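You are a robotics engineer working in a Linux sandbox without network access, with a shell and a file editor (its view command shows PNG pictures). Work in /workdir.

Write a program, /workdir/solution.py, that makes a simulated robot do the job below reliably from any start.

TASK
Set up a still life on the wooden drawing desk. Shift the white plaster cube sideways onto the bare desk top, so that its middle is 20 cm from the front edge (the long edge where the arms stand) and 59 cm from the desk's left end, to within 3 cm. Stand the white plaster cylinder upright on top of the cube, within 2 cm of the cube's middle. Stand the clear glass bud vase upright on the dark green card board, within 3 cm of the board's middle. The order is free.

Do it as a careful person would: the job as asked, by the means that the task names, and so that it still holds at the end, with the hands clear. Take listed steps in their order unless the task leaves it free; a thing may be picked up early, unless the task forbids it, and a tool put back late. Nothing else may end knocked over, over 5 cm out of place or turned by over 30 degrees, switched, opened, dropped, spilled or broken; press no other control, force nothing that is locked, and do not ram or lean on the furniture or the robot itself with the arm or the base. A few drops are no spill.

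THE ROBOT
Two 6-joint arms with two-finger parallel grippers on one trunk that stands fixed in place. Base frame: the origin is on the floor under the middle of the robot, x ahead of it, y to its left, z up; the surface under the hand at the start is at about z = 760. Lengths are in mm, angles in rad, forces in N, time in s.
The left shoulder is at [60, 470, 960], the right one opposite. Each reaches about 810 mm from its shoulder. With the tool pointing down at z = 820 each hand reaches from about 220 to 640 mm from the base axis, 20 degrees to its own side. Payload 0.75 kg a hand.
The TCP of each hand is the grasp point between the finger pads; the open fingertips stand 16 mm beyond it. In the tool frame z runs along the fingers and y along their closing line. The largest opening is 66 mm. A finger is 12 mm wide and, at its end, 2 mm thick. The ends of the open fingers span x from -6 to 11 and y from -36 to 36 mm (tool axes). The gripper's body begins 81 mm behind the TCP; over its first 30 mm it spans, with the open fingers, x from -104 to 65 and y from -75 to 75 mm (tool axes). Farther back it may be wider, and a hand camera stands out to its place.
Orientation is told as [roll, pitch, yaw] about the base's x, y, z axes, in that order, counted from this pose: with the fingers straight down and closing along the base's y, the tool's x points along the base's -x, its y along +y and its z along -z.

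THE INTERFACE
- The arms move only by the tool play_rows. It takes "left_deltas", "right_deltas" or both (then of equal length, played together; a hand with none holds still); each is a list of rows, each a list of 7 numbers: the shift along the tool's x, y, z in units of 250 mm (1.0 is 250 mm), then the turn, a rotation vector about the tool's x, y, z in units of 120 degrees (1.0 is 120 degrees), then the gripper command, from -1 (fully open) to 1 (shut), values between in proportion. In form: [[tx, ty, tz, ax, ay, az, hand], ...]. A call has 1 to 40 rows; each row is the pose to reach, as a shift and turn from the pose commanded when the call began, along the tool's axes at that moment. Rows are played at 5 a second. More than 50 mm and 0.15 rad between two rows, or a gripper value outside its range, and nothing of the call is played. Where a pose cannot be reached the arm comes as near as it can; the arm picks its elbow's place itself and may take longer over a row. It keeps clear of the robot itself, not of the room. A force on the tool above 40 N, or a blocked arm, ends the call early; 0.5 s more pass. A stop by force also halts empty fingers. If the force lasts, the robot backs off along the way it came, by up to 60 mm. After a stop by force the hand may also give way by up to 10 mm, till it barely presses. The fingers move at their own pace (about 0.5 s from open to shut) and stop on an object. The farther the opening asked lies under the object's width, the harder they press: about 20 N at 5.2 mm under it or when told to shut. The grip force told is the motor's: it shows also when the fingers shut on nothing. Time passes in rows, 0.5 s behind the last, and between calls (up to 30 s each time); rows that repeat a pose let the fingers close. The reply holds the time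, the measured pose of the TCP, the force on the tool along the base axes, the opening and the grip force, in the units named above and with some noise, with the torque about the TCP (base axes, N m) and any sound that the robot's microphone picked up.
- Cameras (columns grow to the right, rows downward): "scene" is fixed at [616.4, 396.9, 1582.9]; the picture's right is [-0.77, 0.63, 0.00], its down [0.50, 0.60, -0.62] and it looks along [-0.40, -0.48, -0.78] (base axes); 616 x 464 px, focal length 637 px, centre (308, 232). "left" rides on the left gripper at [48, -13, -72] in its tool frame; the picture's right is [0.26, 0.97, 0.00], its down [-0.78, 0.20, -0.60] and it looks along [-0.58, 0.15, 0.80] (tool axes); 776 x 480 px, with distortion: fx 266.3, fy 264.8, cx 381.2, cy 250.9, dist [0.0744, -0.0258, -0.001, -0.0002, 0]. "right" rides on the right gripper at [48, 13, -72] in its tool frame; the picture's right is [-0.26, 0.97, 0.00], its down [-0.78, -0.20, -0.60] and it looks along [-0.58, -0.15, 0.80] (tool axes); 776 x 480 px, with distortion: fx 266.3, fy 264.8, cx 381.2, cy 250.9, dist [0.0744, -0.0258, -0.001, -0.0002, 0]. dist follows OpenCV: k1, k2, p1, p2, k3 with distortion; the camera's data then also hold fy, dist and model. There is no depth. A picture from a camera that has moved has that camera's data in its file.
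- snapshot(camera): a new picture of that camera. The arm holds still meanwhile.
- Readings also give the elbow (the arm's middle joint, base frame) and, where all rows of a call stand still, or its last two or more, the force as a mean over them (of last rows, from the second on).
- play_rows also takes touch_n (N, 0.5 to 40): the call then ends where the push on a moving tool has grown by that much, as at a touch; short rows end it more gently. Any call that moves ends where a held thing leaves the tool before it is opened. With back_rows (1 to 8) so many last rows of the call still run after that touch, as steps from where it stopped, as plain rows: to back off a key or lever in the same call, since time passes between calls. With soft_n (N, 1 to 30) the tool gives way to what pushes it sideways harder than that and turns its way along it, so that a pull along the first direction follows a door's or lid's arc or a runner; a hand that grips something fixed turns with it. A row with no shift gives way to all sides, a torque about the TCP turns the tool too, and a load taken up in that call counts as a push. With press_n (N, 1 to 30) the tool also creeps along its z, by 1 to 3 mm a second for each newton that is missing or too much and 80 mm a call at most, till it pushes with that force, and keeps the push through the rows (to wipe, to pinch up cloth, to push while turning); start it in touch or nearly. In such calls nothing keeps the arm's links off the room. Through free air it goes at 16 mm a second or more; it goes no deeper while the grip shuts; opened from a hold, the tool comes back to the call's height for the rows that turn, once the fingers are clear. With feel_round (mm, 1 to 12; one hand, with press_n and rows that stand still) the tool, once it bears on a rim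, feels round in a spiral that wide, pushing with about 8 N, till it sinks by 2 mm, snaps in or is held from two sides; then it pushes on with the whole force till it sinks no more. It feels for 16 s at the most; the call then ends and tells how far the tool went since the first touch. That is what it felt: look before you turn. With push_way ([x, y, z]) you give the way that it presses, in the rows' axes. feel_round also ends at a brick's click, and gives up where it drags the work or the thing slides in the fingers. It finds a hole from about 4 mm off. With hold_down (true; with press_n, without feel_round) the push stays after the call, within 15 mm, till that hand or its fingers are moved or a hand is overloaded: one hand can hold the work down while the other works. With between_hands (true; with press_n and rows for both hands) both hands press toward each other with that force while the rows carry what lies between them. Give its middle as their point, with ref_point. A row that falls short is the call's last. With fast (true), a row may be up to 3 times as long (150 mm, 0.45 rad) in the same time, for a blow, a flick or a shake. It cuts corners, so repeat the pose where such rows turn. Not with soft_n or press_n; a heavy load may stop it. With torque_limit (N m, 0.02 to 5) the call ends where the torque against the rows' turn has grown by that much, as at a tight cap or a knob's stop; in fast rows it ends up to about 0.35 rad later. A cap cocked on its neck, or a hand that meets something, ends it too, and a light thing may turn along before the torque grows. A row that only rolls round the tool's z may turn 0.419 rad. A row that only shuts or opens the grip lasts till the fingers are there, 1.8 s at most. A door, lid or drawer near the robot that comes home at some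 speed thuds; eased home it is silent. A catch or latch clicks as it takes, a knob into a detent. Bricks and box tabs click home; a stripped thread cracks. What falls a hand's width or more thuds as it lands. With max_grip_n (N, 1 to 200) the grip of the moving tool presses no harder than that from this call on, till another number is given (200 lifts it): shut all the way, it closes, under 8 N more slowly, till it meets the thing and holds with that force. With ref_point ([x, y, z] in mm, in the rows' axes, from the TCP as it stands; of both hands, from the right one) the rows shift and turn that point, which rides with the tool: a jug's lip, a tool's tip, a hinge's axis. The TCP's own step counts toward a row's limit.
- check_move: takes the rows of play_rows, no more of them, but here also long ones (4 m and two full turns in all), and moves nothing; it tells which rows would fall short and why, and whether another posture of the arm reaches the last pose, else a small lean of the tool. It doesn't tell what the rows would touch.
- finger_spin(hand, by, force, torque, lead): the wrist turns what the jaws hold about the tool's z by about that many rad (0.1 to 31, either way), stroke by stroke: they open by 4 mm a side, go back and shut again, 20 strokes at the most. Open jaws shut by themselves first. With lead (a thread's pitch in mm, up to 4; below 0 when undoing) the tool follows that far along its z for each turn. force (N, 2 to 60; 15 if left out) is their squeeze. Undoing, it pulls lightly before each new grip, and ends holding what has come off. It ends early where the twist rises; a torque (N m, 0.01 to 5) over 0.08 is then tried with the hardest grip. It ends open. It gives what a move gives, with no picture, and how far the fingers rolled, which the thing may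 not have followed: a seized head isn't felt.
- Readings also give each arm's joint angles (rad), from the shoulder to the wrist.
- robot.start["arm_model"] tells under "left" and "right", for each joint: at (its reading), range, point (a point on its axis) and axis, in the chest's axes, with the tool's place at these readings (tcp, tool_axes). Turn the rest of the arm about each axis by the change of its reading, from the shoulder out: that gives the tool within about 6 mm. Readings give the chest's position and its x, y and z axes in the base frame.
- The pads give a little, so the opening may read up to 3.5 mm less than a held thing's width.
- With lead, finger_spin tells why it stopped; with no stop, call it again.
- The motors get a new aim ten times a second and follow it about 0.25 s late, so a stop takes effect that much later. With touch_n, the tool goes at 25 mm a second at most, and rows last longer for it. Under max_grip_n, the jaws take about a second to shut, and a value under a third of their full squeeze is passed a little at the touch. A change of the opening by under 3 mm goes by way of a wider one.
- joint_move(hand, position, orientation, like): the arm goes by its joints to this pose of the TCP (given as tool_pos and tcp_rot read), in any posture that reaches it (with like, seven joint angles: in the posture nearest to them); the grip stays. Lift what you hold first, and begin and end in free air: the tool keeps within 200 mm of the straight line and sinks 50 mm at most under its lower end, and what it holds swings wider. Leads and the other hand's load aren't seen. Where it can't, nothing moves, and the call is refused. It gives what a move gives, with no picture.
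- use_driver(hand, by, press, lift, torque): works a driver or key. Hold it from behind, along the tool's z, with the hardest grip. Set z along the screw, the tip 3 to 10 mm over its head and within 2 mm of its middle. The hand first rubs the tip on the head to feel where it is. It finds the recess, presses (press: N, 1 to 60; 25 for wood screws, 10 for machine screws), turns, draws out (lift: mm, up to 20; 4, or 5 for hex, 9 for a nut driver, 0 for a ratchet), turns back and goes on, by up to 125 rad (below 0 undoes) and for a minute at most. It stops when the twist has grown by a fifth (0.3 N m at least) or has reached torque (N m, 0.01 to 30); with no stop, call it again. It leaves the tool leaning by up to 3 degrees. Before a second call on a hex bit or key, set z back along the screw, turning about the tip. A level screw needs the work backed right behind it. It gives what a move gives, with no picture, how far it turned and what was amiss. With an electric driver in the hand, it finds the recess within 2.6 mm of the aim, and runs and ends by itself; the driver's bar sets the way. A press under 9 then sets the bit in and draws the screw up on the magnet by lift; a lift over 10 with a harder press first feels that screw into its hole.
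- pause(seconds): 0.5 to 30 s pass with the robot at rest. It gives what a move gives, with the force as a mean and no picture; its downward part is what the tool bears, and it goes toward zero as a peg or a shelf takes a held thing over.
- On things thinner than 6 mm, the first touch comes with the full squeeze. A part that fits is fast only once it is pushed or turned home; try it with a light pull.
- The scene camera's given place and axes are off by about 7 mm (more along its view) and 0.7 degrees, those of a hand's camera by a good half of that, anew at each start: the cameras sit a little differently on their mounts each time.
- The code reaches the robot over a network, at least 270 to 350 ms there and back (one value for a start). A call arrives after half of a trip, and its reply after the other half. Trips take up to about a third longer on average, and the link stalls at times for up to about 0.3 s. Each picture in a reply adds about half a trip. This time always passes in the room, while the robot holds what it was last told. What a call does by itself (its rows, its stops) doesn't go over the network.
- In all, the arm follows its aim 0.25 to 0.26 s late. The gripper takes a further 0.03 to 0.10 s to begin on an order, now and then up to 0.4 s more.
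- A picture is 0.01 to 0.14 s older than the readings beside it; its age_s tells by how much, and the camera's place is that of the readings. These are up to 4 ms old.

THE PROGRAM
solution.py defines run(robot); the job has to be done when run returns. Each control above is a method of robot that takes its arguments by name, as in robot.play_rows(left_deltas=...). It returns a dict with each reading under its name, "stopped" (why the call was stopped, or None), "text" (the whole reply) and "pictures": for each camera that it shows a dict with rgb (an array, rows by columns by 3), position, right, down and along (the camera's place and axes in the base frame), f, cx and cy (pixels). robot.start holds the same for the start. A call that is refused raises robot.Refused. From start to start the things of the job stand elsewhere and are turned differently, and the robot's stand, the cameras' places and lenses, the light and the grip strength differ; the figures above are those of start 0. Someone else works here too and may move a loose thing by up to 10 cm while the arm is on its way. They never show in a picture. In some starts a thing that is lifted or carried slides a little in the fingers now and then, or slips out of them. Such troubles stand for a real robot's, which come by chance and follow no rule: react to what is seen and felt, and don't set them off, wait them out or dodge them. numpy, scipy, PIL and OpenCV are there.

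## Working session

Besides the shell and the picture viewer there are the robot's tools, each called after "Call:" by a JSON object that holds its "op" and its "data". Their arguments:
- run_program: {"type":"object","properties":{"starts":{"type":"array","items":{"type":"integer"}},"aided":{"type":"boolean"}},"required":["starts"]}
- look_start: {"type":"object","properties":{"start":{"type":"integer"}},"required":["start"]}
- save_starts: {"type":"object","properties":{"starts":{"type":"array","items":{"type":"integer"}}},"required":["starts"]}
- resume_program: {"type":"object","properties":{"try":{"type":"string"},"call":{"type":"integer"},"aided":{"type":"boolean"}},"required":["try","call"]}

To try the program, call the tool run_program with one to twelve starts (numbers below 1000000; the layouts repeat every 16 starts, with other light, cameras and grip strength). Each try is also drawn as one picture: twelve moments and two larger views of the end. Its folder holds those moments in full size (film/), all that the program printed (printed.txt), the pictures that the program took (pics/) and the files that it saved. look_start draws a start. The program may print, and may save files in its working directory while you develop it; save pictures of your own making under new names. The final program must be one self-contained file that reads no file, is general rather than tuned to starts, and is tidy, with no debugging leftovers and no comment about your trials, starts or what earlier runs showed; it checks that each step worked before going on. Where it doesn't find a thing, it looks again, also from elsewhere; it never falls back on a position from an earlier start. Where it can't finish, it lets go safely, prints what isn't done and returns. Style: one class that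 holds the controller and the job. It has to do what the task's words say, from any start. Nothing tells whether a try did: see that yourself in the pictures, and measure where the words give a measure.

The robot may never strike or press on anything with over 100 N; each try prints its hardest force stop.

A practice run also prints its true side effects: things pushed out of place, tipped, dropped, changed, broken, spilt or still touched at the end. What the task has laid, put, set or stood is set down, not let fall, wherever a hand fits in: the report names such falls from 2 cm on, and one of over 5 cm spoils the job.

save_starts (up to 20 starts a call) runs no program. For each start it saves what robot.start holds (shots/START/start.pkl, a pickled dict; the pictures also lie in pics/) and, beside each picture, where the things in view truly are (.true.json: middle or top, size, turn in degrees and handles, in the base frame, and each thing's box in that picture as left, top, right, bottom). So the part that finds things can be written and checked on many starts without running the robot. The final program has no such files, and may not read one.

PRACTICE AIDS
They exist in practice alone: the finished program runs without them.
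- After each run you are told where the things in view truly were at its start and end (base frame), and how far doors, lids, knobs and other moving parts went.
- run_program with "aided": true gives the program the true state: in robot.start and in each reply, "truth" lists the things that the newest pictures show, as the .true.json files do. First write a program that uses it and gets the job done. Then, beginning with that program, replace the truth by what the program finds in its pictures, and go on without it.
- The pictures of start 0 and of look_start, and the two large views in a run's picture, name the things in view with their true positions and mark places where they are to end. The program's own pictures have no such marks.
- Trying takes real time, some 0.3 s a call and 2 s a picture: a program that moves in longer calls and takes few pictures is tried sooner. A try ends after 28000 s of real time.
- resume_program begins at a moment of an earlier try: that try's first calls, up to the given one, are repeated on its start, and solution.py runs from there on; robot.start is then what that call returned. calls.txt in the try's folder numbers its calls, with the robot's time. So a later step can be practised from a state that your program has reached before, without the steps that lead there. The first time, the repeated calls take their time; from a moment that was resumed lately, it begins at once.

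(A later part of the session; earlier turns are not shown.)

```bash
cd /workdir && cat src/c_vision.py
```

```text
    # Cameras

    @staticmethod
    def given_camera(picture):
        axes = np.column_stack([picture["right"], picture["down"], picture["along"]])
        return np.array(picture["position"], float), Rotation.from_matrix(axes).as_matrix()

    def camera(self, view, state):
        """Place and axes of a view's camera, and the point that its errors turn about."""
        if view.name in HANDS:
            arm = self.arms[view.name]
            position, axes = self.true_pose(view.name, view.joints, state)
            return (position + axes @ (arm.eye + arm.mount[:3]),
                    axes @ turn(arm.mount[3:]) @ arm.eye_axes, position)
        eye, axes = self.given_camera(view.picture)
        errors = state[self.slot["scene"]]
        return eye + errors[:3], turn(errors[3:]) @ axes, eye + errors[:3]

    @staticmethod
    def project(view, camera, points):
        """Pixels of points; those that the lens cannot see land far outside the picture."""
        lens = view.picture
        local = (points - camera[0]) @ camera[1]
        depth = np.maximum(local[..., 2], 1.0)
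        x, y = local[..., 0] / depth, local[..., 1] / depth
        k1, k2, p1, p2, k3 = lens.get("dist", np.zeros(5))
        r2 = np.minimum(x * x + y * y, 3.5)
        gain = 1 + r2 * (k1 + r2 * (k2 + r2 * k3)) + 2 * np.clip(p1 * y + p2 * x, -0.1, 0.1)
        return np.stack([lens["f"] * (x * gain + p2 * r2) + lens["cx"],
                         lens.get("fy", lens["f"]) * (y * gain + p1 * r2) + lens["cy"]], -1)

    def project_edges(self, view, camera, points, tangents):
        pixels = self.project(view, camera, points)
        along = unit(self.project(view, camera, points + 0.1 * tangents) - pixels)
        return pixels, along[..., ::-1] * (-1, 1)

    def look(self, name):
        """Takes a picture and marks in it how much each pixel is like each material."""
        picture = self.robot.snapshot(camera=name)["pictures"][name]
        rgb = np.ascontiguousarray(picture["rgb"], np.uint8)
        view = SimpleNamespace(name=name, picture=picture,
                               colour=cv2.GaussianBlur(rgb.astype(np.float32), (0, 0), 0.7),
                               clear=np.pad(np.ones(np.subtract(rgb.shape[:2], 6), np.float32), 3))
        view.grey = view.colour.mean(2)
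        if name in HANDS:
            view.joints = self.read_joints(name)
            self.loosen_flex(name, view.joints)
            self.hide_fingers(view)

        red, green, blue = np.moveaxis(np.log(view.colour + 8), 2, 0)
        tones = np.dstack([red - blue, green - red, green])
        desk = grid(np.arange(280, 520, 6), np.arange(-450, 560, 6), [DESK_HEIGHT])
        pixels = self.project(view, self.camera(view, self.state), desk)
        seen = sample(tones, pixels[sample(view.clear, pixels) > 0.9])
        if len(seen) < 30:
            seen = tones[view.clear > 0]
        wood = np.median(seen[seen[:, 0] >= np.percentile(seen[:, 0], 40)], axis=0)
        warmth, greenness, light = np.moveaxis(tones - wood, 2, 0)
        plain = cv2.medianBlur(rgb, 11).astype(np.float32)
        lines = np.abs(np.log((view.colour + 25) / (plain + 25))).max(2)
        view.like = {
            "wood": ramp(warmth, -0.5, -0.25) * ramp(light, -1.3, -0.8),
            "green": ramp(greenness, 0.28, 0.42),
            "plaster": ramp(warmth, -0.2, -0.45) * ramp(light, -0.6, -0.2)
            * ramp(greenness, 0.45, 0.33),
            "glass": ramp(cv2.dilate(lines, np.ones((3, 3))), 0.06, 0.25)}
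        return view

    def hide_fingers(self, view):
        """Takes a hand's own fingers out of the usable part of its picture."""
        arm = self.arms[view.name]
        camera = arm.eye + arm.mount[:3], turn(arm.mount[3:]) @ arm.eye_axes
        half = self.reading[view.name + "_grip_width"] / 2
        hidden = np.zeros(view.clear.shape, np.uint8)
        for side in (-1, 1):
            corners = np.array([*FINGER_EDGES[0][:2], *FINGER_EDGES[2][:2]]) + (0, half, 0)
            back, tip, pad, root = self.project(view, camera, corners * (1, side, 1))
            wedge = [tip + 2000 * unit(back - tip), tip, pad, pad + 2000 * unit(root - pad)]
            cv2.fillPoly(hidden, [np.int32(wedge)], 1)
        view.clear[cv2.dilate(hidden, np.ones((9, 9))) > 0] = 0

    def fit_mount(self, hand):
        """Finds how a hand's camera sits on its mount from the outline of the open fingers."""
        arm, view = self.arms[hand], self.look(hand)
        half = self.reading[hand + "_grip_width"] / 2
        points, tangents = [], []
        for side, (start, end, count) in product((-1, 1), FINGER_EDGES):
            edge = (np.linspace(start, end, count + 2)[1:-1] + (0, half, 0)) * (1, side, 1)
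            points += list(edge)
            tangents += [side * unit(edge[1] - edge[0])] * count
        points, tangents = np.array(points), np.array(tangents)

        def outline(mount, shifts=0.0):
            camera = arm.eye + mount[:3], turn(mount[3:]) @ arm.eye_axes
            return self.project_edges(view, camera, points - shifts, tangents)

        shifts = grid(*[np.arange(-14.0, 14.5)] * 3)
        pixels, normals = outline(np.zeros(6), shifts[:, None])
        light = np.log(view.colour.max(2) + 15)
        contrast = sample(light, pixels + 5 * normals) - sample(light, pixels - 5 * normals)
        mount = np.r_[shifts[np.clip(contrast, -0.5, 0.5).mean(1).argmax()], 0, 0, 0]
        for reach in (7, 7, 4, 2, 2):
            pixels, normals = outline(mount)
            offsets = np.arange(-reach, reach, 0.125)
            across = [pixels[:, None] + (offsets + step)[:, None] * normals[:, None]
                      for step in (0.7, -0.7)]
            misses = offsets[(sample(view.grey, across[0]) - sample(view.grey, across[1])).argmax(1)]
            slopes = np.transpose([((outline(mount + step)[0] - pixels) * normals).sum(1) / 1e-4
                                   for step in 1e-4 * np.eye(6)])
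            mount = self.robust_solve(slopes, misses + slopes @ mount, 0.5, reach,
                                      np.diag(HAND_MOUNT_SIGMA ** 2))[0]
        fits = np.mean(np.abs(misses) < 1) > 0.7
        if fits:
            arm.mount = mount
        return fits

    # Estimation

    @staticmethod
    def robust_solve(slopes, misses, sigma, reach, prior):
        """Least squares under a prior, with pixel misses that disagree weighted away."""
        inverse_prior, weights = np.linalg.inv(prior), np.ones(len(misses))
        for scale in np.geomspace(reach, 0.7, 6):
            weighted = slopes.T * weights / sigma ** 2
            covariance = np.linalg.inv(inverse_prior + weighted @ slopes)
            change = covariance @ weighted @ misses
            weights = 1 / (1 + ((misses - slopes @ change) / scale) ** 2) ** 2
        return change, covariance

    def loosen_flex(self, hand, joints):
        """What joint offsets leave unexplained changes as the arm moves between pictures."""
        arm, flex = self.arms[hand], self.slot[hand][:6]
        kept = 0.95 * np.exp(-norm(joints - arm.last_look) / 1.0)
        arm.last_look = joints
        self.state[flex] *= kept
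        self.covariance[flex] *= kept
        self.covariance[:, flex] *= kept
        self.covariance[flex, flex] += (1 - kept ** 2) * HAND_FLEX_SIGMA ** 2

    def place(self, name):
        """Estimated x, y and heading of a thing; of the desk, its front left corner."""
        return self.state[self.slot[name]]

    def relative(self, name, spots):
        """Spots in the horizontal axes of a thing."""
        place = self.place(name)
        return (spots - place[:2]) @ turn(place[2] * UP)[:2, :2]

    def foot(self, name, spots, state=None):
        """Where a thing rests if it is at these spots: on the desk, the board or the cube."""
        spots = np.asarray(spots, float)
        level = np.zeros(spots.shape[:-1])
        if name not in ("desk", "board") and "board" in self.known:
            on_board = (np.abs(self.relative("board", spots)) < BOARD_SIZE[:2] / 2).all(-1)
            level = np.where(on_board, BOARD_SIZE[2], level)
        if name == "cylinder" and "cube" in self.known:
            on_cube = (np.abs(self.relative("cube", spots)) < CUBE_SIDE / 2 + 5).all(-1)
            level = np.where(on_cube, level + CUBE_SIDE, level)
        top = (self.state if state is None else state)[self.slot["top"]]
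        return np.concatenate([spots, top + level[..., None]], -1)

    def body_pose(self, name, foot, heading, lying):
        """Origin and axes of a thing that stands on a foot point, or lies across it."""
        axes = euler("ZY", heading, np.pi / 2 * lying)
        if lying:
            foot = foot + SHAPES[name].radius * UP - SHAPES[name].height / 2 * axes[:, 2]
        return foot, axes

    def contour(self, view, camera, name, origins, axes):
        """The edge samples that a camera would see of a thing at each of several origins."""
        body = SHAPES[name]
        eyes = np.float32((camera[0] - origins) @ axes)
        first, second = (eyes @ np.float32(face.T) > np.float32((face * body.points).sum(1))
                         for face in body.faces)
        rim = (first != second) & (body.ring == 0)
        owner, index = np.nonzero(rim | (first & second & body.sharp) | (body.ring > 0))
        rim = rim[owner, index]
        one, other = (face[index] for face in body.faces)
        smooth = unit(np.cross(eyes[owner] - body.points[index], one + other))
        crease = unit(np.cross(other, one))
        crease *= np.where(rim, np.sign((crease * smooth).sum(1)), 1)[:, None]
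        ring = body.ring[index]
        tangents = np.where((body.sharp[index] | (ring > 0))[:, None], crease, smooth)
        points = origins[owner] + body.points[index] @ axes.T
        pixels, normals = self.project_edges(view, camera, points, tangents @ axes.T)
        clear = (sample(view.clear, pixels) > 0.9) & (rim | (name != "desk"))
        return SimpleNamespace(owner=owner, points=points, pixels=pixels, normals=normals,
                               rim=rim | (name == "desk"), ring=ring, clear=clear)

    def propose(self, view, name, spots, headings, lying):
        """The few places at which a thing's outline best parts its material from the rest."""
        camera = self.camera(view, self.state)
        feet = self.foot(name, spots)
        if name != "desk":
            rows, columns = view.clear.shape
            top = SHAPES[name].points[:, 2].max() * UP
            middles = self.project(view, camera, feet + top / 2)
            inside = ((middles > -60) & (middles < (columns + 60, rows + 60))).all(1)
            feet = feet[inside & (unit(camera[0] - feet - top)[:, 2] > 0.35)]
        if not len(feet):
            return []
        like = cv2.GaussianBlur(view.like[SHAPES[name].material], (0, 0), 1.5)
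        inward, outward = (0, 7) if name == "vase" else (4, 4)
        scores = []
        for heading in headings:
            edge = self.contour(view, camera, name, *self.body_pose(name, feet, heading, lying))
            contrast = (sample(like, edge.pixels - inward * edge.normals)
                        - sample(like, edge.pixels + outward * edge.normals))
            counts = edge.rim | (edge.ring > 0)
            total, seen, whole = (np.bincount(edge.owner, counts * values, len(feet))
                                  for values in (contrast * edge.clear, edge.clear, 1.0))
            scores.append(total / (0.6 * seen + 0.4 * whole + 1))
        best, score = np.argmax(scores, 0), np.max(scores, 0)
        places = []
        while len(places) < 4 and score.max() > 0.08:
            index = score.argmax()
            places.append(np.r_[feet[index, :2], headings[best[index]]])
            score[norm(feet - feet[index]) < 15] = 0
        return places

    def hidden(self, name, eye, points):
        """Which points lie behind the plaster bodies, seen from an eye."""
        behind = np.zeros(len(points), bool)
        rays = points + np.arange(3.0, 200, 4)[:, None, None] * unit(eye - points)
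        for other in {"cube", "cylinder"} & self.known - self.lying - {name}:
            local = self.relative(other, rays[..., :2])
            width = np.abs(local).max(-1) if other == "cube" else norm(local)
            height = rays[..., 2] - self.foot(other, self.place(other)[:2])[2]
            behind |= ((width < SHAPES[other].grip_width / 2 + 2) & (height > 0)
                       & (height < SHAPES[other].height + 2)).any(0)
        return behind

    def match_edges(self, view, camera, name, edge, reach):
        """How far along its normal the picture shows each edge sample, and how distinctly."""
        offsets = np.arange(-reach, reach + 0.1, 0.2)

        def across(image, step):
            distances = offsets + np.reshape(step, (-1, 1))
            return sample(image, edge.pixels[:, None] + distances[..., None] * edge.normals[:, None])

        light = sample(view.grey, edge.pixels)[:, None] + 30
        response = norm(across(view.colour, 1.0) - across(view.colour, -1.0)) / light
        if name == "vase":
            half = np.maximum(edge.ring * view.picture["f"] / norm(edge.points - camera[0]), 1.0)
            flanks = [np.maximum(across(view.grey, side * (half + 1))
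                                 - across(view.grey, side * (half - 1)), 0) for side in (-1, 1)]
            ridge = 1.7 * np.sqrt(flanks[0] * flanks[1]) / light
            response = np.where(edge.ring[:, None] > 0, ridge, response)
        else:
            like = view.like[SHAPES[name].material]
            parts = np.clip(1.3 * across(like, -3.0) - across(like, 3.0), 0, 1)
            response *= np.where(edge.rim[:, None], parts, 1)
        response *= across(view.clear, 0.0) > 0.9
        peaks = (response[:, 1:-1] > response[:, :-2]) & (response[:, 1:-1] >= response[:, 2:])
        response = response[:, 1:-1] * peaks
        return offsets[1:-1][response.argmax(1)], response.max(1)

    def fit(self, view, name, place, lying):
        """Refines a thing's place together with the camera's errors; changes nothing yet."""
        probe, top, errors = self.slot["probe"], self.slot["top"], self.slot[view.name]
        prior, spread = self.state.copy(), self.covariance.copy()
        prior[probe] = place
        spread[probe] = spread[:, probe] = 0
        spread[probe, probe] = UNKNOWN_PLACE_SIGMA ** 2
        state = prior
        for reach in (10, 7, 5, 3, 3):
            camera = self.camera(view, state)
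            foot = self.foot(name, state[probe][:2], state)
            origin, axes = self.body_pose(name, foot, state[probe][2], lying)
            edge = self.contour(view, camera, name, origin[None], axes)
            usable = edge.clear & ~self.hidden(name, camera[0], edge.points)
            misses, strength = self.match_edges(view, camera, name, edge, reach)
            used = usable & (strength > 0.07)
            if used.sum() < 12:
                return None
            gradient = np.transpose([
                ((self.project(view, camera, edge.points + 0.01 * step) - edge.pixels)
                 * edge.normals).sum(1) / 0.01 for step in np.eye(3)])
            twist = -np.c_[gradient, np.cross(edge.points - camera[2], gradient)]
            slopes = np.zeros((len(misses), len(state)))
            slopes[:, errors[:6]] = twist
            if view.name in HANDS:
                jacobian = self.forward(view.name, view.joints + state[errors[6:]])[2]
                slopes[:, errors[6:]] = twist @ jacobian
            slopes[:, np.r_[probe[:2], top]] = gradient
            if SHAPES[name].period or lying:
                slopes[:, probe[2]] = np.cross(edge.points - foot, gradient)[:, 2]
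            sigma = np.where((name == "vase") & edge.rim, 6.0, 1.5)
            change, covariance = self.robust_solve(
                slopes[used], (misses + slopes @ (state - prior))[used], sigma[used], reach, spread)
            state = prior + change
        counts = edge.rim | (edge.ring > 0)
        agrees = used & (np.abs(misses) < np.where(sigma > 2, 2.5, 1.3))
        if SHAPES[name].material == "plaster":
            beyond = sample(view.like["plaster"], edge.pixels + 3 * edge.normals)
            usable &= used | (beyond < 0.5)
        return SimpleNamespace(state=state, covariance=covariance, lying=lying,
                               seen=usable[counts].mean(),
                               support=(agrees & counts).sum() / max((usable & counts).sum(), 1))

    def accept(self, name, found):
        """Takes a fit over. If the thing has stayed put, both sightings correct the cameras.

        Only a sure fit is believed where it puts a thing somewhere new.
        """
        probe, own = self.slot["probe"], self.slot[name]
        state, covariance = found.state, found.covariance
        believed = found.support > SHAPES[name].sure and found.seen > (0.4 if name == "desk" else 0.62)
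        if name in self.known and found.lying == (name in self.lying):
            pick = np.eye(len(state))
            compare = pick[probe] - pick[own]
            period = 2 * np.pi if found.lying else SHAPES[name].period
            swing = wrap(state[probe[2]] - state[own[2]], period) if period else 0.0
            state[probe[2]] = state[own[2]] + swing
            gap = compare @ state
            weight = np.linalg.inv(compare @ covariance @ compare.T + np.diag([0.3, 0.3, 1e-5]))
            if gap @ weight @ gap < 16:
                gain = covariance @ compare.T @ weight
                state, covariance = state - gain @ gap, covariance - gain @ compare @ covariance
                believed = True
            else:
                believed = name != "desk" and (believed or norm(gap[:2]) < 6)
        if not believed:
            return False
        order = np.arange(len(state))
        order[own], order[probe] = probe, own
        self.state, self.covariance = state[order], covariance[np.ix_(order, order)]
        self.covariance = (self.covariance + self.covariance.T) / 2
        self.known.add(name)
        self.lying = self.lying | {name} if found.lying else self.lying - {name}
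        return True

    def expect(self, name, place):
        """Notes roughly where the robot has left a thing."""
        own = self.slot[name]
        self.state[own] = place
        self.covariance[own] = self.covariance[:, own] = 0
        self.covariance[own, own] = UNKNOWN_PLACE_SIGMA ** 2
        self.known.add(name)
        self.lying.discard(name)

    def search(self, view, name, spots, headings, lying):
        """Looks for a thing at these spots and headings; tells whether it was found."""
        fits = [self.fit(view, name, place, lying)
                for place in self.propose(view, name, spots, headings, lying)]
        least = 0.1 if name == "desk" else 0.4
        good = [found for found in fits if found and found.seen > least and found.support > 0.68]
        return bool(good) and self.accept(name, max(good, key=lambda fit: fit.support * fit.seen))

    def confirm(self, view, name):
        """Looks for a thing close to where it is believed to be."""
        if name not in self.known:
            return False
        place, lying = self.place(name), name in self.lying
        spots = place[:2] + grid(*[np.arange(-30, 31, 2.5)] * 2)
        swings = np.radians([0, -4, 4, -9, 9] if SHAPES[name].period or lying else [0])
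        return self.search(view, name, spots, place[2] + swings, lying)

    def discover(self, view, name, lying=False):
        """Looks for a thing anywhere on the part of the desk that the arms reach."""
        if name == "desk":
            eye = self.camera(view, self.state)[0]
            spots = eye[:2] + grid(np.arange(-260, -10, 6), np.arange(10, 400, 6))
            return self.search(view, name, spots, np.radians(np.arange(-15, 16, 3)), False)
        period = SHAPES[name].period
        if lying:
            period = np.pi if name == "cylinder" else 2 * np.pi
        pitch = 7 if period else 4
        spots = grid(np.arange(200, 700, pitch), np.arange(-400, 460, pitch))
        if name in self.known:
            spots = spots[norm(spots - self.place(name)[:2]) < 130]
        return self.search(view, name, spots, np.arange(0, max(period, 0.1), np.pi / 12), lying)

    def observe(self, *cameras):
        """Brings all places up to date from new pictures; returns what they showed."""
        views = [self.look(camera) for camera in cameras]
        shown = {name for view in views for name in SHAPES if self.confirm(view, name)}
        for name in ("cylinder", "cube", "vase", "board"):
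            lost = name in self.touched - self.known - {"cube"}
            attempts = product((False, True) if lost else (False,), views)
            if name not in shown | {self.held} and any(
                    self.discover(view, name, lying) for lying, view in attempts):
                shown.add(name)
        return shown
```

```bash
cd /workdir && cat src/d_job.py src/y_run.py src/z_dev.py
```

```text
    # Planning

    def desk_top(self):
        return self.state[self.slot["top"][0]]

    def on_desk(self, offsets):
        """Spots that lie this far behind and to the left of the desk's front left corner."""
        corner = self.place("desk")
        return corner[:2] + offsets @ turn(-corner[2] * UP)[:2, :2]

    def goal(self, name):
        if name == "cube":
            return self.on_desk(np.array([CUBE_FROM_FRONT, -CUBE_FROM_LEFT]))
        return self.place("board" if name == "vase" else "cube")[:2]

    def undone(self):
        """The things that are not yet known to stand at their goals."""
        return [name for name in THINGS
                if name not in self.known & self.set_by_hand - self.lying
                or norm(self.place(name)[:2] - self.goal(name)) > SHAPES[name].tolerance]

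    def obstacles(self, name, layout):
        """Points on the surfaces of the other things."""
        points = []
        for other in set(layout) - {name}:
            place, lying = layout[other]
            origin, axes = self.body_pose(other, self.foot(other, place[:2]), place[2], lying)
            points.append(origin + SHAPES[other].points[::3 if other == "cube" else 7] @ axes.T)
        return np.vstack([np.zeros((1, 3)), *points])

    def layout(self):
        return {name: (self.place(name), name in self.lying) for name in THINGS
                if name in self.known}

    def strain(self, hand, poses, obstacles):
        """How awkward tool poses are; infinite out of reach or too close to an obstacle."""
        leeway = self.leeway(hand, poses)
        reached = poses[leeway > 0]
        axes = tool_axes(reached[:, 3], reached[:, 4])
        local = (obstacles - reached[:, None, :3]) @ axes
        gaps = [norm(local - np.clip(local, *box)).min(1) for box in GRIPPER_BOXES]
        underside = reached[:, 2] + (axes[:, None, 2] * GRIPPER_BOXES[-1]).min(1).sum(1)
        room = np.zeros(leeway.shape)
        room[leeway > 0] = np.min([*gaps, underside - self.desk_top() - 10], 0)
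        return np.where(room > 8, ramp(leeway, 0.4, 0) ** 2 + 2 * ramp(room, 45, 8) ** 2, np.inf)

    def grip_poses(self, name, place, lying, angles):
        """Tool poses that grip a thing at these yaws and tilts."""
        origin, axes = self.body_pose(name, self.foot(name, place[:2]), place[2], lying)
        point = origin + SHAPES[name].grip_height * axes[:, 2]
        return np.concatenate([np.broadcast_to(point, (*np.shape(angles)[:-1], 3)), angles], -1)

    @staticmethod
    def lift_poses(name, grips, swing, count):
        """Tool poses that lift a thing; a lying one swings upright with its base kept low."""
        body, stages = SHAPES[name], []
        for share in np.linspace(0, 1, count + 1)[1:]:
            angle = share * swing
            rise = body.grip_height * abs(np.sin(angle)) - body.radius * (1 - np.cos(angle))
            stages.append(grips + (0, 0, rise + CARRY_HEIGHT * share ** 3, 0, angle))
        return stages

    def grip_choices(self, hand, name, place, yaws, tilts, swing, obstacles):
        """Grip poses by yaw and tilt, with the strain of coming to them and of lifting."""
        angles = grid(yaws, tilts).reshape(len(yaws), -1, 2)
        poses = self.grip_poses(name, place, swing != 0, angles)
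        stages = [backed(poses, distance) for distance in (0, NEAR_LOOK, FAR_LOOK)]
        stages += self.lift_poses(name, poses, swing, 6 if swing else 1)
        return poses, self.strain(hand, np.array(stages), obstacles).max(0)

    @staticmethod
    def grip_kinds(name, heading, lying):
        """Yaws and tilts at which a thing can be gripped, and the swing that sets it upright."""
        if not lying:
            yaws = wrap(heading + np.arange(4) * np.pi / 2) if name == "cube" else YAWS
            return [(yaws, np.radians(np.arange(5, 36, 5)), 0.0)]
        return [([wrap(heading + side * np.pi)], -sense * np.radians(np.arange(20, 61, 5)),
                 sense * np.pi / 2) for side, sense in product((0, 1), (1, -1))
                if name == "cylinder" or sense == 1 - 2 * side]

    def route(self, hand, name, start, end, obstacles):
        """The easiest low way between two lifted poses that keeps a carried thing clear."""
        body = SHAPES[name]
        share = np.linspace(0, 1, 21)[:, None]
        bows = np.pad(grid(*[np.arange(-180.0, 181, 30)] * 2), ((0, 0), (0, 3)))
        ways = start + share * (end - start) + 4 * share * (1 - share) * bows[:, None]
        inland = self.relative("desk", ways[..., :2])[..., 0]
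        level = self.desk_top() + body.grip_height + CARRY_HEIGHT
        steps = [(pose[2] - level) * ramp(norm(ways[..., :2] - pose[:2]), 125, 75)
                 for pose in (start, end)]
        ways[..., 2] = level + np.max([*steps, CLUTTER_HEIGHT * ramp(inland, 250, 285)], 0)
        offsets = obstacles - ways[..., None, :3]
        room = np.maximum(norm(offsets[..., :2]) - body.radius,
                          -offsets[..., 2] - body.grip_height).min(-1)
        strain = (self.strain(hand, ways, obstacles) + 3 * ramp(room, 45, 12) ** 2
                  + 2 * ramp(inland, 90, 40) + ramp(inland, 250, 320))
        for margin, least in ((room, 12), (inland, 45)):
            strain[margin < min(margin[0, 0] - 1, least)] = np.inf
        costs = 2 * strain.mean(1) + norm(np.diff(ways[..., :2], axis=1)).sum(1) / 300
        return ways[costs.argmin()], costs.min()

    def plan(self, name, spots, layout):
        """The easiest way for one hand to stand a thing at one of these spots, or None."""
        place, lying = layout[name]
        obstacles = self.obstacles(name, layout)
        plans = []
        for hand, (yaws, tilts, swing) in product(HANDS, self.grip_kinds(name, place[2], lying)):
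            starts, taking = self.grip_choices(hand, name, place, yaws, tilts, swing, obstacles)
            taking[np.abs(yaws) > YAWS[-1]] = np.inf
            taking += 4 * (tilts - (-swing / 2 if lying else 0.35)) ** 2
            for spot in spots if np.isfinite(taking).any() else ():
                ends, leaving = self.grip_choices(hand, name, np.r_[spot, 0], np.union1d(yaws, YAWS),
                                                  tilts + swing, 0.0, obstacles)
                twist = np.abs(starts[:, None, :, 3] - ends[..., 3])
                costs = taking[:, None] + leaving + (1.5 if name == "cube" else 0.2) * twist
                if np.isfinite(costs.min()):
                    first, last, tilt = np.unravel_index(costs.argmin(), costs.shape)
                    start, end = starts[first, tilt], ends[last, tilt]
                    lift = self.lift_poses(name, start, swing, 10)
                    way, cost = self.route(hand, name, lift[-1], end + CARRY_HEIGHT * RAISED,
                                           obstacles)
                    plans.append(SimpleNamespace(hand=hand, name=name, start=start, lift=lift,
                                                 way=way, end=end, cost=cost + costs.min()))
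        return min((plan for plan in plans if np.isfinite(plan.cost)),
                   key=lambda plan: plan.cost, default=None)

    def free_spots(self, name, near):
        """Spots on the desk's front strip where a thing is in nobody's way, nearest first."""
        spots = self.on_desk(grid(np.arange(70, 250, 25), np.arange(-1000, -150, 25)))
        taken = self.obstacles(name, self.layout())[:, :2]
        free = norm(spots[:, None] - taken).min(1) > SHAPES[name].radius + 35
        free &= (np.abs(self.relative("board", spots)) > BOARD_SIZE[:2] / 2 + 45).any(1)
        free &= norm(spots - self.goal("cube")) > 110
        return sorted(spots[free], key=lambda spot: norm(spot - near))

    def wishes(self):
        """The things that could be moved next, each with the spots that it should go to."""
        undone = self.undone()
        stacked = self.foot("cylinder", self.place("cylinder")[:2])[2] > self.desk_top() + 30
        aside = sorted(self.lying) or ["cylinder"] * int(stacked and "cube" in undone)
        if aside:
            return [(name, self.free_spots(name, self.place(name)[:2])[:24:4]) for name in aside]
        return [(name, [self.goal(name)]) for name in (["cube"] if "cube" in undone else undone)]

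    def next_plan(self):
        """A move that is wished for or, failing that, a move that opens the way for one."""
        layout, wishes = self.layout(), self.wishes()
        for name, spots in wishes:
            direct = self.plan(name, spots, layout)
            if direct:
                return direct
        name, spots = wishes[0]
        undone, pairs = self.undone(), []
        choices = [(norm(spot - place[:2]) + 300 * (mover not in undone), mover, spot)
                   for mover, (place, _) in layout.items()
                   if mover != "cube" or "cylinder" in undone
                   for spot in self.free_spots(mover, place[:2])[:100]]
        for _, mover, spot in sorted(choices, key=lambda choice: choice[0]):
            later = self.plan(name, spots, {**layout, mover: (np.r_[spot, 0], False)})
            first = later and self.plan(mover, [spot], layout)
            if first:
                pairs.append((first.cost + later.cost, first))
            if len(pairs) == 10:
                break
        if not pairs:
            raise RuntimeError(f"there is no safe way to move the {name}")
        return min(pairs, key=lambda pair: pair[0])[1]

    # Handling

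    def is_holding(self, hand):
        return (self.held is not None and self.arms[hand].grip > 0
                and abs(self.reading[hand + "_grip_width"] - SHAPES[self.held].grip_width) < 7)

    def check_hold(self, hand):
        if not self.is_holding(hand):
            raise RuntimeError(f"the {self.held} is not in the {hand} hand")

    def take(self, plan):
        """Closes in on a thing, looking again on the way, and grips it."""
        hand, name, layout = plan.hand, plan.name, self.layout()
        planned, lying = layout[name]
        self.travel(hand, backed(plan.start, FAR_LOOK))
        for _ in range(2):
            if name not in self.observe(hand):
                self.known.discard(name)
                raise RuntimeError(f"the {name} is not seen where it was")
            swing = wrap(self.place(name)[2] - planned[2], np.pi / 2) * (lying or name == "cube")
            if abs(swing) > 0.15 or any(norm(self.place(thing)[:2] - place[:2]) > 15
                                        for thing, (place, _) in layout.items()):
                raise RuntimeError("a thing is not where it was")
            grip = self.grip_poses(name, self.place(name), lying, plan.start[3:] + (swing, 0))
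            self.move(hand, backed(grip, NEAR_LOOK), within=2.0 if name == "cube" else 3.0)
        self.touched.add(name)
        self.known.discard(name)
        self.set_by_hand.discard(name)
        for distance in (22.0, 0.0):
            if norm(self.move(hand, backed(grip, distance), speed=40.0)) > 9:
                raise RuntimeError(f"the fingers did not get round the {name}")
        self.held = name
        self.set_grip(hand, 1.0)
        self.check_hold(hand)

    def carry(self, plan):
        """Lifts the held thing and takes it over its spot; returns the pose to set it down."""
        hand, goal = plan.hand, self.goal(plan.name)
        self.follow(hand, plan.lift, 60.0)
        self.move(hand, plan.way[0], within=5.0)
        self.check_hold(hand)
        self.follow(hand, plan.way[1:], 90.0)
        self.check_hold(hand)
        end = plan.end.copy()
        if norm(end[:2] - goal) < 15:
            self.observe(self.other(hand), "scene")
            end[:2] = self.goal(plan.name)
            if norm(end - plan.end) > 25:
                raise RuntimeError(f"the place for the {plan.name} is not where it was")
        return end

    def lower(self, hand, pose):
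        """Lowers the held thing until the arm stops following: then it stands."""
        lowest = self.desk_top() + SHAPES[self.held].grip_height - 15
        due, pose, pressed = pose[2], pose.copy(), 0.0
        while pressed < (6 if pose[2] < due + 3 else 10):
            self.check_hold(hand)
            pose[2] = self.pose(hand)[2] - 5
            if pose[2] < lowest:
                break
            pressed = max(pressed + min(self.move(hand, pose)[2], 5) - 1, 0)

    def release(self, hand):
        """Opens the fingers and draws them out the way they came in."""
        self.set_grip(hand, -1.0)
        self.held = None
        pose = self.pose(hand)
        if pose[2] < TRAVEL_HEIGHT - 20:
            self.move(hand, backed(pose, NEAR_LOOK), speed=40.0)

    def transfer(self, plan):
        """Moves one thing and sees whether it stands."""
        hand, name = plan.hand, plan.name
        self.take(plan)
        end = self.carry(plan)
        self.lower(hand, end)
        self.release(hand)
        self.set_by_hand.add(name)
        self.move(hand, backed(end, FAR_LOOK), speed=100.0)
        self.expect(name, np.r_[end[:2], self.place(name)[2] + end[3] - plan.start[3]])
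        if name not in self.observe(hand):
            self.known.discard(name)

    def let_go(self):
        """Stands what is held on the nearest free spot and takes the hands away."""
        for hand in HANDS:
            if self.is_holding(hand):
                here = self.pose(hand)
                spot = self.free_spots(self.held, here[:2])[0]
                self.move(hand, np.r_[spot, here[2:]])
                self.lower(hand, self.grip_poses(self.held, np.r_[spot, 0], False, here[3:]))
            if self.arms[hand].grip > -1 or self.pose(hand)[2] < TRAVEL_HEIGHT - 20:
                self.release(hand)

    # The job

    def measure_desk(self):
        """Calibrates the hand cameras and finds the desk's front left corner."""
        for hand in HANDS:
            views = (pose for owner, pose in DESK_VIEWS if owner == hand)
            while not self.fit_mount(hand):
                pose = next(views, None)
                if pose is None:
                    raise RuntimeError(f"the {hand} camera does not show the fingers")
                self.travel(hand, pose)
        for pose in CORNER_VIEWS:
            self.travel("left", pose)
            if self.discover(self.look("left"), "desk"):
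                self.travel("left", np.r_[self.place("desk")[:2] + (90, -60), TRAVEL_HEIGHT, 0.5, -0.3])
                if self.confirm(self.look("left"), "desk"):
                    return
                self.known.discard("desk")
        raise RuntimeError("the desk's corner is not found")

    def survey(self, at_least=0):
        """Looks from one place after another until every thing is found."""
        if not at_least and self.known != set(SHAPES):
            self.observe(*HANDS, "scene")
        for count, (hand, pose) in enumerate(DESK_VIEWS):
            if count >= at_least and self.known == set(SHAPES):
                return
            self.travel(hand, pose)
            self.observe(hand)
        if self.known != set(SHAPES):
            raise RuntimeError("not found: " + ", ".join(set(SHAPES) - self.known))

    def step(self):
        """Does the next thing that is needed; tells whether the job is seen to be done."""
        if "desk" not in self.known:
            self.measure_desk()
            self.survey(at_least=5)
        self.survey()
        if self.undone():
            self.transfer(self.next_plan())
            return False
        for hand in HANDS:
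            self.travel(hand, REST[hand])
        self.known -= set(THINGS) - self.observe("scene", *HANDS)
        self.survey()
        return not self.undone()

    def work(self):
        troubles = []
        for _ in range(20):
            try:
                if self.step():
                    print("The still life is set up.")
                    return
            except (RuntimeError, self.robot.Refused) as trouble:
                print(f"Trouble: {trouble}.")
                self.let_go()
                troubles.append(str(trouble))
                if troubles.count(str(trouble)) == 2 and str(trouble).startswith(("not found", "there is no")):
                    break
        print("Not done: " + ", ".join(self.undone()))


def run(robot):
    StillLife(robot).work()


class Dev(StillLife):
    def __init__(s, robot):
        super().__init__(robot)
        s.f = open('dev.txt', 'w'); s.log = [('start', robot.start)]; s.n = 0
        np.set_printoptions(suppress=True, linewidth=200, precision=2)
    def say(s, *a):
        print('%.0f' % s.reading['time_s'], *a, file=s.f, flush=True)
    def look(s, name):
        import copy
        st = dict(state=s.state.copy(), covariance=s.covariance.copy(), known=set(s.known), lying=set(s.lying), held=s.held, arms=copy.deepcopy(s.arms))
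        v = super().look(name); m = dict(s.reading); m['pictures'] = {name: v.picture}; m['st'] = st
        s.log.append((name, m)); v.n = len(s.log) - 1
        s.say('LOOK', v.n, name, s.pose(name) if name in HANDS else '')
        return v
    def fit(s, *a):
        f = super().fit(*a); s.fits.append(f); return f
    def search(s, view, name, spots, headings, lying, **k):
        s.fits = []; ok = super().search(view, name, spots, headings, lying, **k)
        F = [f for f in s.fits if f]
        if F:
            f = max(F, key=lambda f: (f.seen > .4) + f.support * f.seen)
            s.say('   ', view.n, name, 'conf' if len(spots) == 625 else 'DISC', 'lying' * lying, 'ok' if ok else 'NO', 's%.2f v%.2f' % (f.support, f.seen), f.state[s.slot['probe']], s.place(name) if ok else '')
        return ok
    def follow(s, hand, poses, speed):
        import sys
        q = s.joints_for(hand, np.array(poses[-1])); l0 = np.sign(s.arms[hand].lag); fr = sys._getframe(1)
        tag = fr.f_code.co_name if fr.f_code.co_name != 'move' else fr.f_back.f_code.co_name
        try: super().follow(hand, poses, speed)
        finally:
            l1 = np.sign(s.arms[hand].lag)
            s.say(tag, hand[0], np.array(poses[-1])[:3].round(), 'miss', (s.pose(hand) - poses[-1])[:3].round(1), 'Fz', s.reading[hand + '_force'][2], 'w', s.reading[hand + '_grip_width'],
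                  '#', l0.astype(int).tolist(), l1.astype(int).tolist(), ((s.read_joints(hand) - q) * 1000).round(1).tolist())
    def set_grip(s, hand, c, *a, **k):
        w = super().set_grip(hand, c, *a, **k); s.say('grip', hand, c, s.reading[hand + '_grip_width'], s.reading[hand + '_grip_force'], s.pose(hand)); return w
    def play(s, hand, rows, **k):
        try: super().play(hand, rows, **k)
        finally:
            t = [l for l in s.reading['text'].split('\n') if l and not l.startswith(('left_', 'right_', 'time_s', 'chest', 'left joints allow', 'right joints allow'))]
            if t: s.say('TEXT', t)
    def transfer(s, plan):
        s.say('PLAN', plan.hand, plan.name, plan.start, plan.end, 'mid', plan.way[10], 'cost %.2f' % plan.cost); super().transfer(plan)
    def let_go(s):
        s.say('LETGO'); super().let_go()


def run(robot):
    import pickle
    s = Dev(robot)
    try: s.work()
    finally:
        s.say('END', {n: s.place(n) for n in SHAPES}, s.state[s.slot['top']])
        pickle.dump(s.log, open('log.pkl', 'wb'))
```

```bash
cd /workdir && grep -v '^\S* \s*[0-9]* \(cube\|vase\|cylinder\|board\|desk\) conf' runs/008_start13/dev.txt | tail -50 | cut -c1-330; tail -8 runs/008_start13/calls.txt | cut -c1-400; cat runs/008_start13/printed.txt | tail -30
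```

```text
113     16 board DISC  NO s0.30 v0.49 [ 410.82 -134.01    1.57] 
116 take r [ 431. -161.  853.] miss [0.5 0.9 2. ] Fz -7.6 w 65.9 # [1, 1, -1, 1, -1, -1] [1, -1, -1, -1, 1, -1] [0.8, -3.3, -1.0, 1.7, -0.7, 0.1]
118 take r [ 431. -161.  853.] miss [-1.  -0.8 -1.7] Fz 5.0 w 65.9 # [1, -1, -1, -1, 1, -1] [1, 1, 1, -1, -1, -1] [1.5, 0.8, 2.7, -7.2, -1.4, 4.5]
119 take r [ 431. -161.  853.] miss [-0.6  0.3 -1.3] Fz 2.4 w 65.9 # [1, 1, 1, -1, -1, -1] [-1, 1, -1, 1, 1, -1] [-1.7, 2.6, 3.5, 12.4, -1.7, -4.0]
122 take r [ 429. -142.  820.] miss [ 1.1 -0.5  0.6] Fz 4.3 w 65.9 # [-1, 1, -1, 1, 1, -1] [1, 1, -1, 1, -1, -1] [-1.5, -1.7, 1.0, 0.3, -3.6, -1.6]
124 take r [ 428. -131.  801.] miss [-0.1  0.4  1.1] Fz 4.5 w 65.9 # [1, 1, -1, 1, -1, -1] [1, 1, -1, 1, -1, -1] [0.1, 0.8, -6.9, -6.5, 10.7, 4.8]
126 grip right 1.0 59.3 31.7 [ 427.99 -130.59  802.28    1.7     0.52]
129 carry r [ 428. -131.  838.] miss [-2.  -2.  -6.8] Fz -11.0 w 59.3 # [1, 1, -1, 1, -1, -1] [1, -1, -1, -1, 1, 1] [1.5, 7.4, 10.5, -3.3, -12.1, -3.8]
130 carry r [ 428. -131.  838.] miss [0.1 0.5 0.7] Fz -11.1 w 59.3 # [1, -1, -1, -1, 1, 1] [-1, -1, -1, 1, 1, 1] [-0.0, -0.0, -2.1, 1.5, 2.2, 3.3]
133 carry r [427. -20. 836.] miss [ 1.  -1.   0.2] Fz -0.9 w 59.3 # [-1, -1, -1, 1, 1, 1] [1, 1, -1, -1, 1, 1] [-1.0, 2.0, -6.6, -7.5, 6.7, 3.9]
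133 LOOK 17 left [ 293.96  371.96 1031.3    -1.14    0.13]
133 LOOK 18 scene 
133     17 board DISC  NO s0.58 v0.70 [ 385.02 -165.89    0.28] 
133     18 board DISC  NO s0.56 v1.00 [ 435.74 -162.19    0.  ] 
138 lower r [427. -20. 832.] miss [-0.3  0.  -0.9] Fz 2.7 w 59.3 # [1, 1, -1, -1, 1, 1] [1, 1, 1, 1, -1, -1] [1.4, 2.4, -2.8, -4.5, 2.1, 1.1]
139 lower r [427. -20. 826.] miss [0.4 0.1 1.3] Fz 2.8 w 59.3 # [1, 1, 1, 1, -1, -1] [-1, 1, 1, 1, -1, -1] [-0.2, -3.3, 1.9, 0.1, -2.3, -4.0]
141 lower r [427. -20. 822.] miss [-0.1 -0.4  0.2] Fz 3.2 w 59.3 # [-1, 1, 1, 1, -1, -1] [-1, 1, 1, 1, -1, -1] [-1.4, -2.5, 5.7, 5.1, -3.2, -2.1]
143 lower r [427. -20. 817.] miss [-0.3  0.1 -0.2] Fz 0.2 w 59.3 # [-1, 1, 1, 1, -1, -1] [1, 1, -1, -1, -1, -1] [2.0, 0.6, -2.5, -6.4, 1.9, 5.3]
144 lower r [427. -20. 812.] miss [0.2 0.3 0.3] Fz 3.2 w 59.3 # [1, 1, -1, -1, -1, -1] [-1, 1, 1, 1, -1, -1] [-0.5, -0.6, 1.2, 3.1, -2.1, 0.5]
146 lower r [427. -20. 807.] miss [-0.1 -0.6 -1.2] Fz 2.2 w 59.3 # [-1, 1, 1, 1, -1, -1] [-1, 1, 1, 1, -1, -1] [-1.1, 1.9, 0.9, 1.7, 0.5, 1.0]
148 lower r [427. -20. 801.] miss [0.3 1.  1.1] Fz 1.7 w 59.3 # [-1, 1, 1, 1, -1, -1] [1, 1, -1, 1, -1, -1] [0.9, 2.0, -8.0, -1.3, 5.5, 2.4]
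149 lower r [427. -20. 797.] miss [0.4 2.  4.1] Fz 6.2 w 59.3 # [1, 1, -1, 1, -1, -1] [1, 1, 1, 1, -1, -1] [-0.0, -4.7, -2.1, 8.2, 0.7, -4.5]
151 lower r [427. -20. 796.] miss [0.4 1.9 4.8] Fz 10.4 w 59.3 # [1, 1, 1, 1, -1, -1] [1, 1, 1, -1, -1, -1] [0.4, -6.8, -1.2, 5.9, 0.7, 6.9]
153 grip right -1.0 65.9 0.0 [427.77 -18.36 801.15   1.99   0.53]
156 release r [440. -46. 853.] miss [-1.5 -3.8 -8.4] Fz -6.9 w 65.9 # [1, 1, 1, -1, -1, -1] [-1, -1, 1, -1, 1, 1] [0.5, 6.5, 11.5, -13.8, -4.9, -5.8]
159 transfer r [454. -79. 912.] miss [0.1 1.  1.8] Fz -9.1 w 65.9 # [-1, -1, 1, -1, 1, 1] [-1, -1, -1, -1, 1, 1] [2.3, -4.1, 1.0, -1.8, -4.7, 4.3]
159 LOOK 19 right [454.59 -78.4  913.09   2.     0.52]
159 PLAN right vase [428.51  95.08 877.25   1.     0.52] [ 435.59 -161.29  879.25    1.2     0.52] mid [552.05 -63.11 936.25   1.1    0.52] cost 3.50
164 travel r [393.  40. 990.] miss [-0.5 -0.7  2.8] Fz -6.6 w 65.9 # [-1, -1, -1, -1, 1, 1] [1, 1, -1, -1, 1, 1] [1.6, -9.4, 9.1, -5.5, -7.1, -0.9]
164 LOOK 20 right [393.21  39.8  992.58   1.     0.53]
164     20 cylinder DISC  NO s0.31 v0.77 [420.44  81.61   0.  ] 
164     20 cube DISC  NO s0.25 v0.95 [446.66  99.17   0.47] 
168 take r [413.  70. 929.] miss [ 1.9 -1.4 -0.2] Fz -2.4 w 65.9 # [1, 1, -1, -1, 1, 1] [-1, 1, -1, -1, -1, 1] [-4.9, 2.3, -4.6, 5.3, 5.8, -5.1]
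168 LOOK 21 right [414.74  68.05 928.77   1.     0.52]
168     21 cylinder DISC  NO s0.26 v0.72 [425.37  91.     0.  ] 
168     21 cube DISC  NO s0.42 v0.45 [401.27  74.6    0.54] 
170 take r [413.  70. 929.] miss [-0.3  1.2 -0.9] Fz -3.6 w 65.9 # [-1, 1, -1, -1, -1, 1] [1, 1, -1, -1, -1, 1] [2.5, 5.1, -6.4, -4.5, 1.7, 7.7]
173 take r [423.  86. 896.] miss [-0.6  0.1 -1. ] Fz -2.1 w 65.9 # [1, 1, -1, -1, -1, 1] [-1, 1, -1, 1, -1, -1] [-0.4, 0.2, 2.7, 5.4, -2.0, -7.1]
175 take r [429.  95. 877.] miss [ 1.  -1.1  0.7] Fz -1.9 w 65.9 # [-1, 1, -1, 1, -1, -1] [-1, 1, -1, -1, 1, 1] [-0.0, 2.3, -8.5, -9.0, 11.8, 10.1]
177 grip right 1.0 16.7 31.8 [430.32  94.35 877.76   0.99   0.52]
180 carry r [429.  95. 914.] miss [ -3.3  -0.3 -11.1] Fz -10.6 w 16.7 # [-1, 1, -1, -1, 1, 1] [1, -1, -1, 1, 1, 1] [1.8, 8.5, 15.3, 8.6, -6.9, -9.9]
181 carry r [429.  95. 914.] miss [ 1.5 -0.8  1.5] Fz -10.8 w 16.7 # [1, -1, -1, 1, 1, 1] [-1, -1, -1, -1, 1, 1] [-1.7, 1.5, -8.0, -3.1, 7.2, 1.0]
183 TEXT ['stops so far: 1, the hardest at 40 N', 'stopped in row 4 (right hand): the force on the tool passed its limit at 40 N (the readings are from after the stop); the commanded pose is now the measured one']
183 carry r [ 436. -161.  916.] miss [  7.2 244.1  -4.7] Fz -2.4 w 16.7 # [-1, -1, -1, -1, 1, 1] [0, 0, 0, 0, 0, 0] [390.6, 636.5, -1094.4, -442.3, 313.1, 884.5]
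183 LETGO
185 TEXT ['stops so far: 1, the hardest at 40 N']
185 let_go r [448.  95. 912.] miss [-0.9  0.2 -5.5] Fz -5.8 w 16.7 # [0, 0, 0, 0, 0, 0] [1, 1, -1, -1, 1, 1] [3.0, 19.3, -23.9, -6.7, 17.4, 3.1]
187 TEXT ['stops so far: 2, the hardest at 40 N', 'stopped in row 4 (right hand): the force on the tool passed its limit at 40 N (the readings are from after the stop); the commanded pose is now the measured one']
187 lower r [448.  95. 901.] miss [-0.8 -0.3 -9.1] Fz 2.4 w 16.7 # [1, 1, -1, -1, 1, 1] [0, 0, 0, 0, 0, 0] [-0.4, 17.4, -8.7, 4.4, 6.3, 1.8]
187 END {'desk': array([229.64, 570.68,  -0.  ]), 'board': array([ 435.98, -161.24,   -0.  ]), 'cube': array([428.53, -19.12,   0.42]), 'cylinder': array([329.43,  15.34,   0.  ]), 'vase': array([429.17,  95.  ,   0.  ])} [758.87]
68 172.9 s play_rows
69 175.0 s play_rows
70 177.3 s play_rows
71 179.5 s play_rows
72 181.4 s play_rows
73 183.0 s play_rows
74 184.9 s play_rows
75 186.8 s play_rows
  File "solution.py", line 1046, in work
    self.let_go()
    ~~~~~~~~~~~^^
  File "solution.py", line 1095, in let_go
    s.say('LETGO'); super().let_go()
                    ~~~~~~~~~~~~~~^^
  File "solution.py", line 986, in let_go
    self.lower(hand, self.grip_poses(self.held, np.r_[spot, 0], False, here[3:]))
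    ~~~~~~~~~~^^^^^^^^^^^^^^^^^^^^^^^^^^^^^^^^^^^^^^^^^^^^^^^^^^^^^^^^^^^^^^^^^^^
  File "solution.py", line 956, in lower
    pressed = max(pressed + min(self.move(hand, pose)[2], 5) - 1, 0)
                                ~~~~~~~~~^^^^^^^^^^^^
  File "solution.py", line 310, in move
    self.follow(hand, [pose], speed)
    ~~~~~~~~~~~^^^^^^^^^^^^^^^^^^^^^
  File "solution.py", line 1080, in follow
    try: super().follow(hand, poses, speed)
         ~~~~~~~~~~~~~~^^^^^^^^^^^^^^^^^^^^
  File "solution.py", line 305, in follow
    self.drive(hand, self.joints_for(hand, rows))
    ~~~~~~~~~~^^^^^^^^^^^^^^^^^^^^^^^^^^^^^^^^^^^
  File "solution.py", line 295, in drive
    self.play(hand, rows + rows[-1:])
    ~~~~~~~~~^^^^^^^^^^^^^^^^^^^^^^^^
  File "solution.py", line 1088, in play
    try: super().play(hand, rows, **k)
         ~~~~~~~~~~~~^^^^^^^^^^^^^^^^^
  File "solution.py", line 274, in play
    raise RuntimeError(f"the {hand} arm was stopped: {reply['stopped']}")
RuntimeError: the right arm was stopped: stopped in row 4 (right hand): the force on the tool passed its limit at 40 N (the readings are from after the stop); the commanded pose is now the measured one
```

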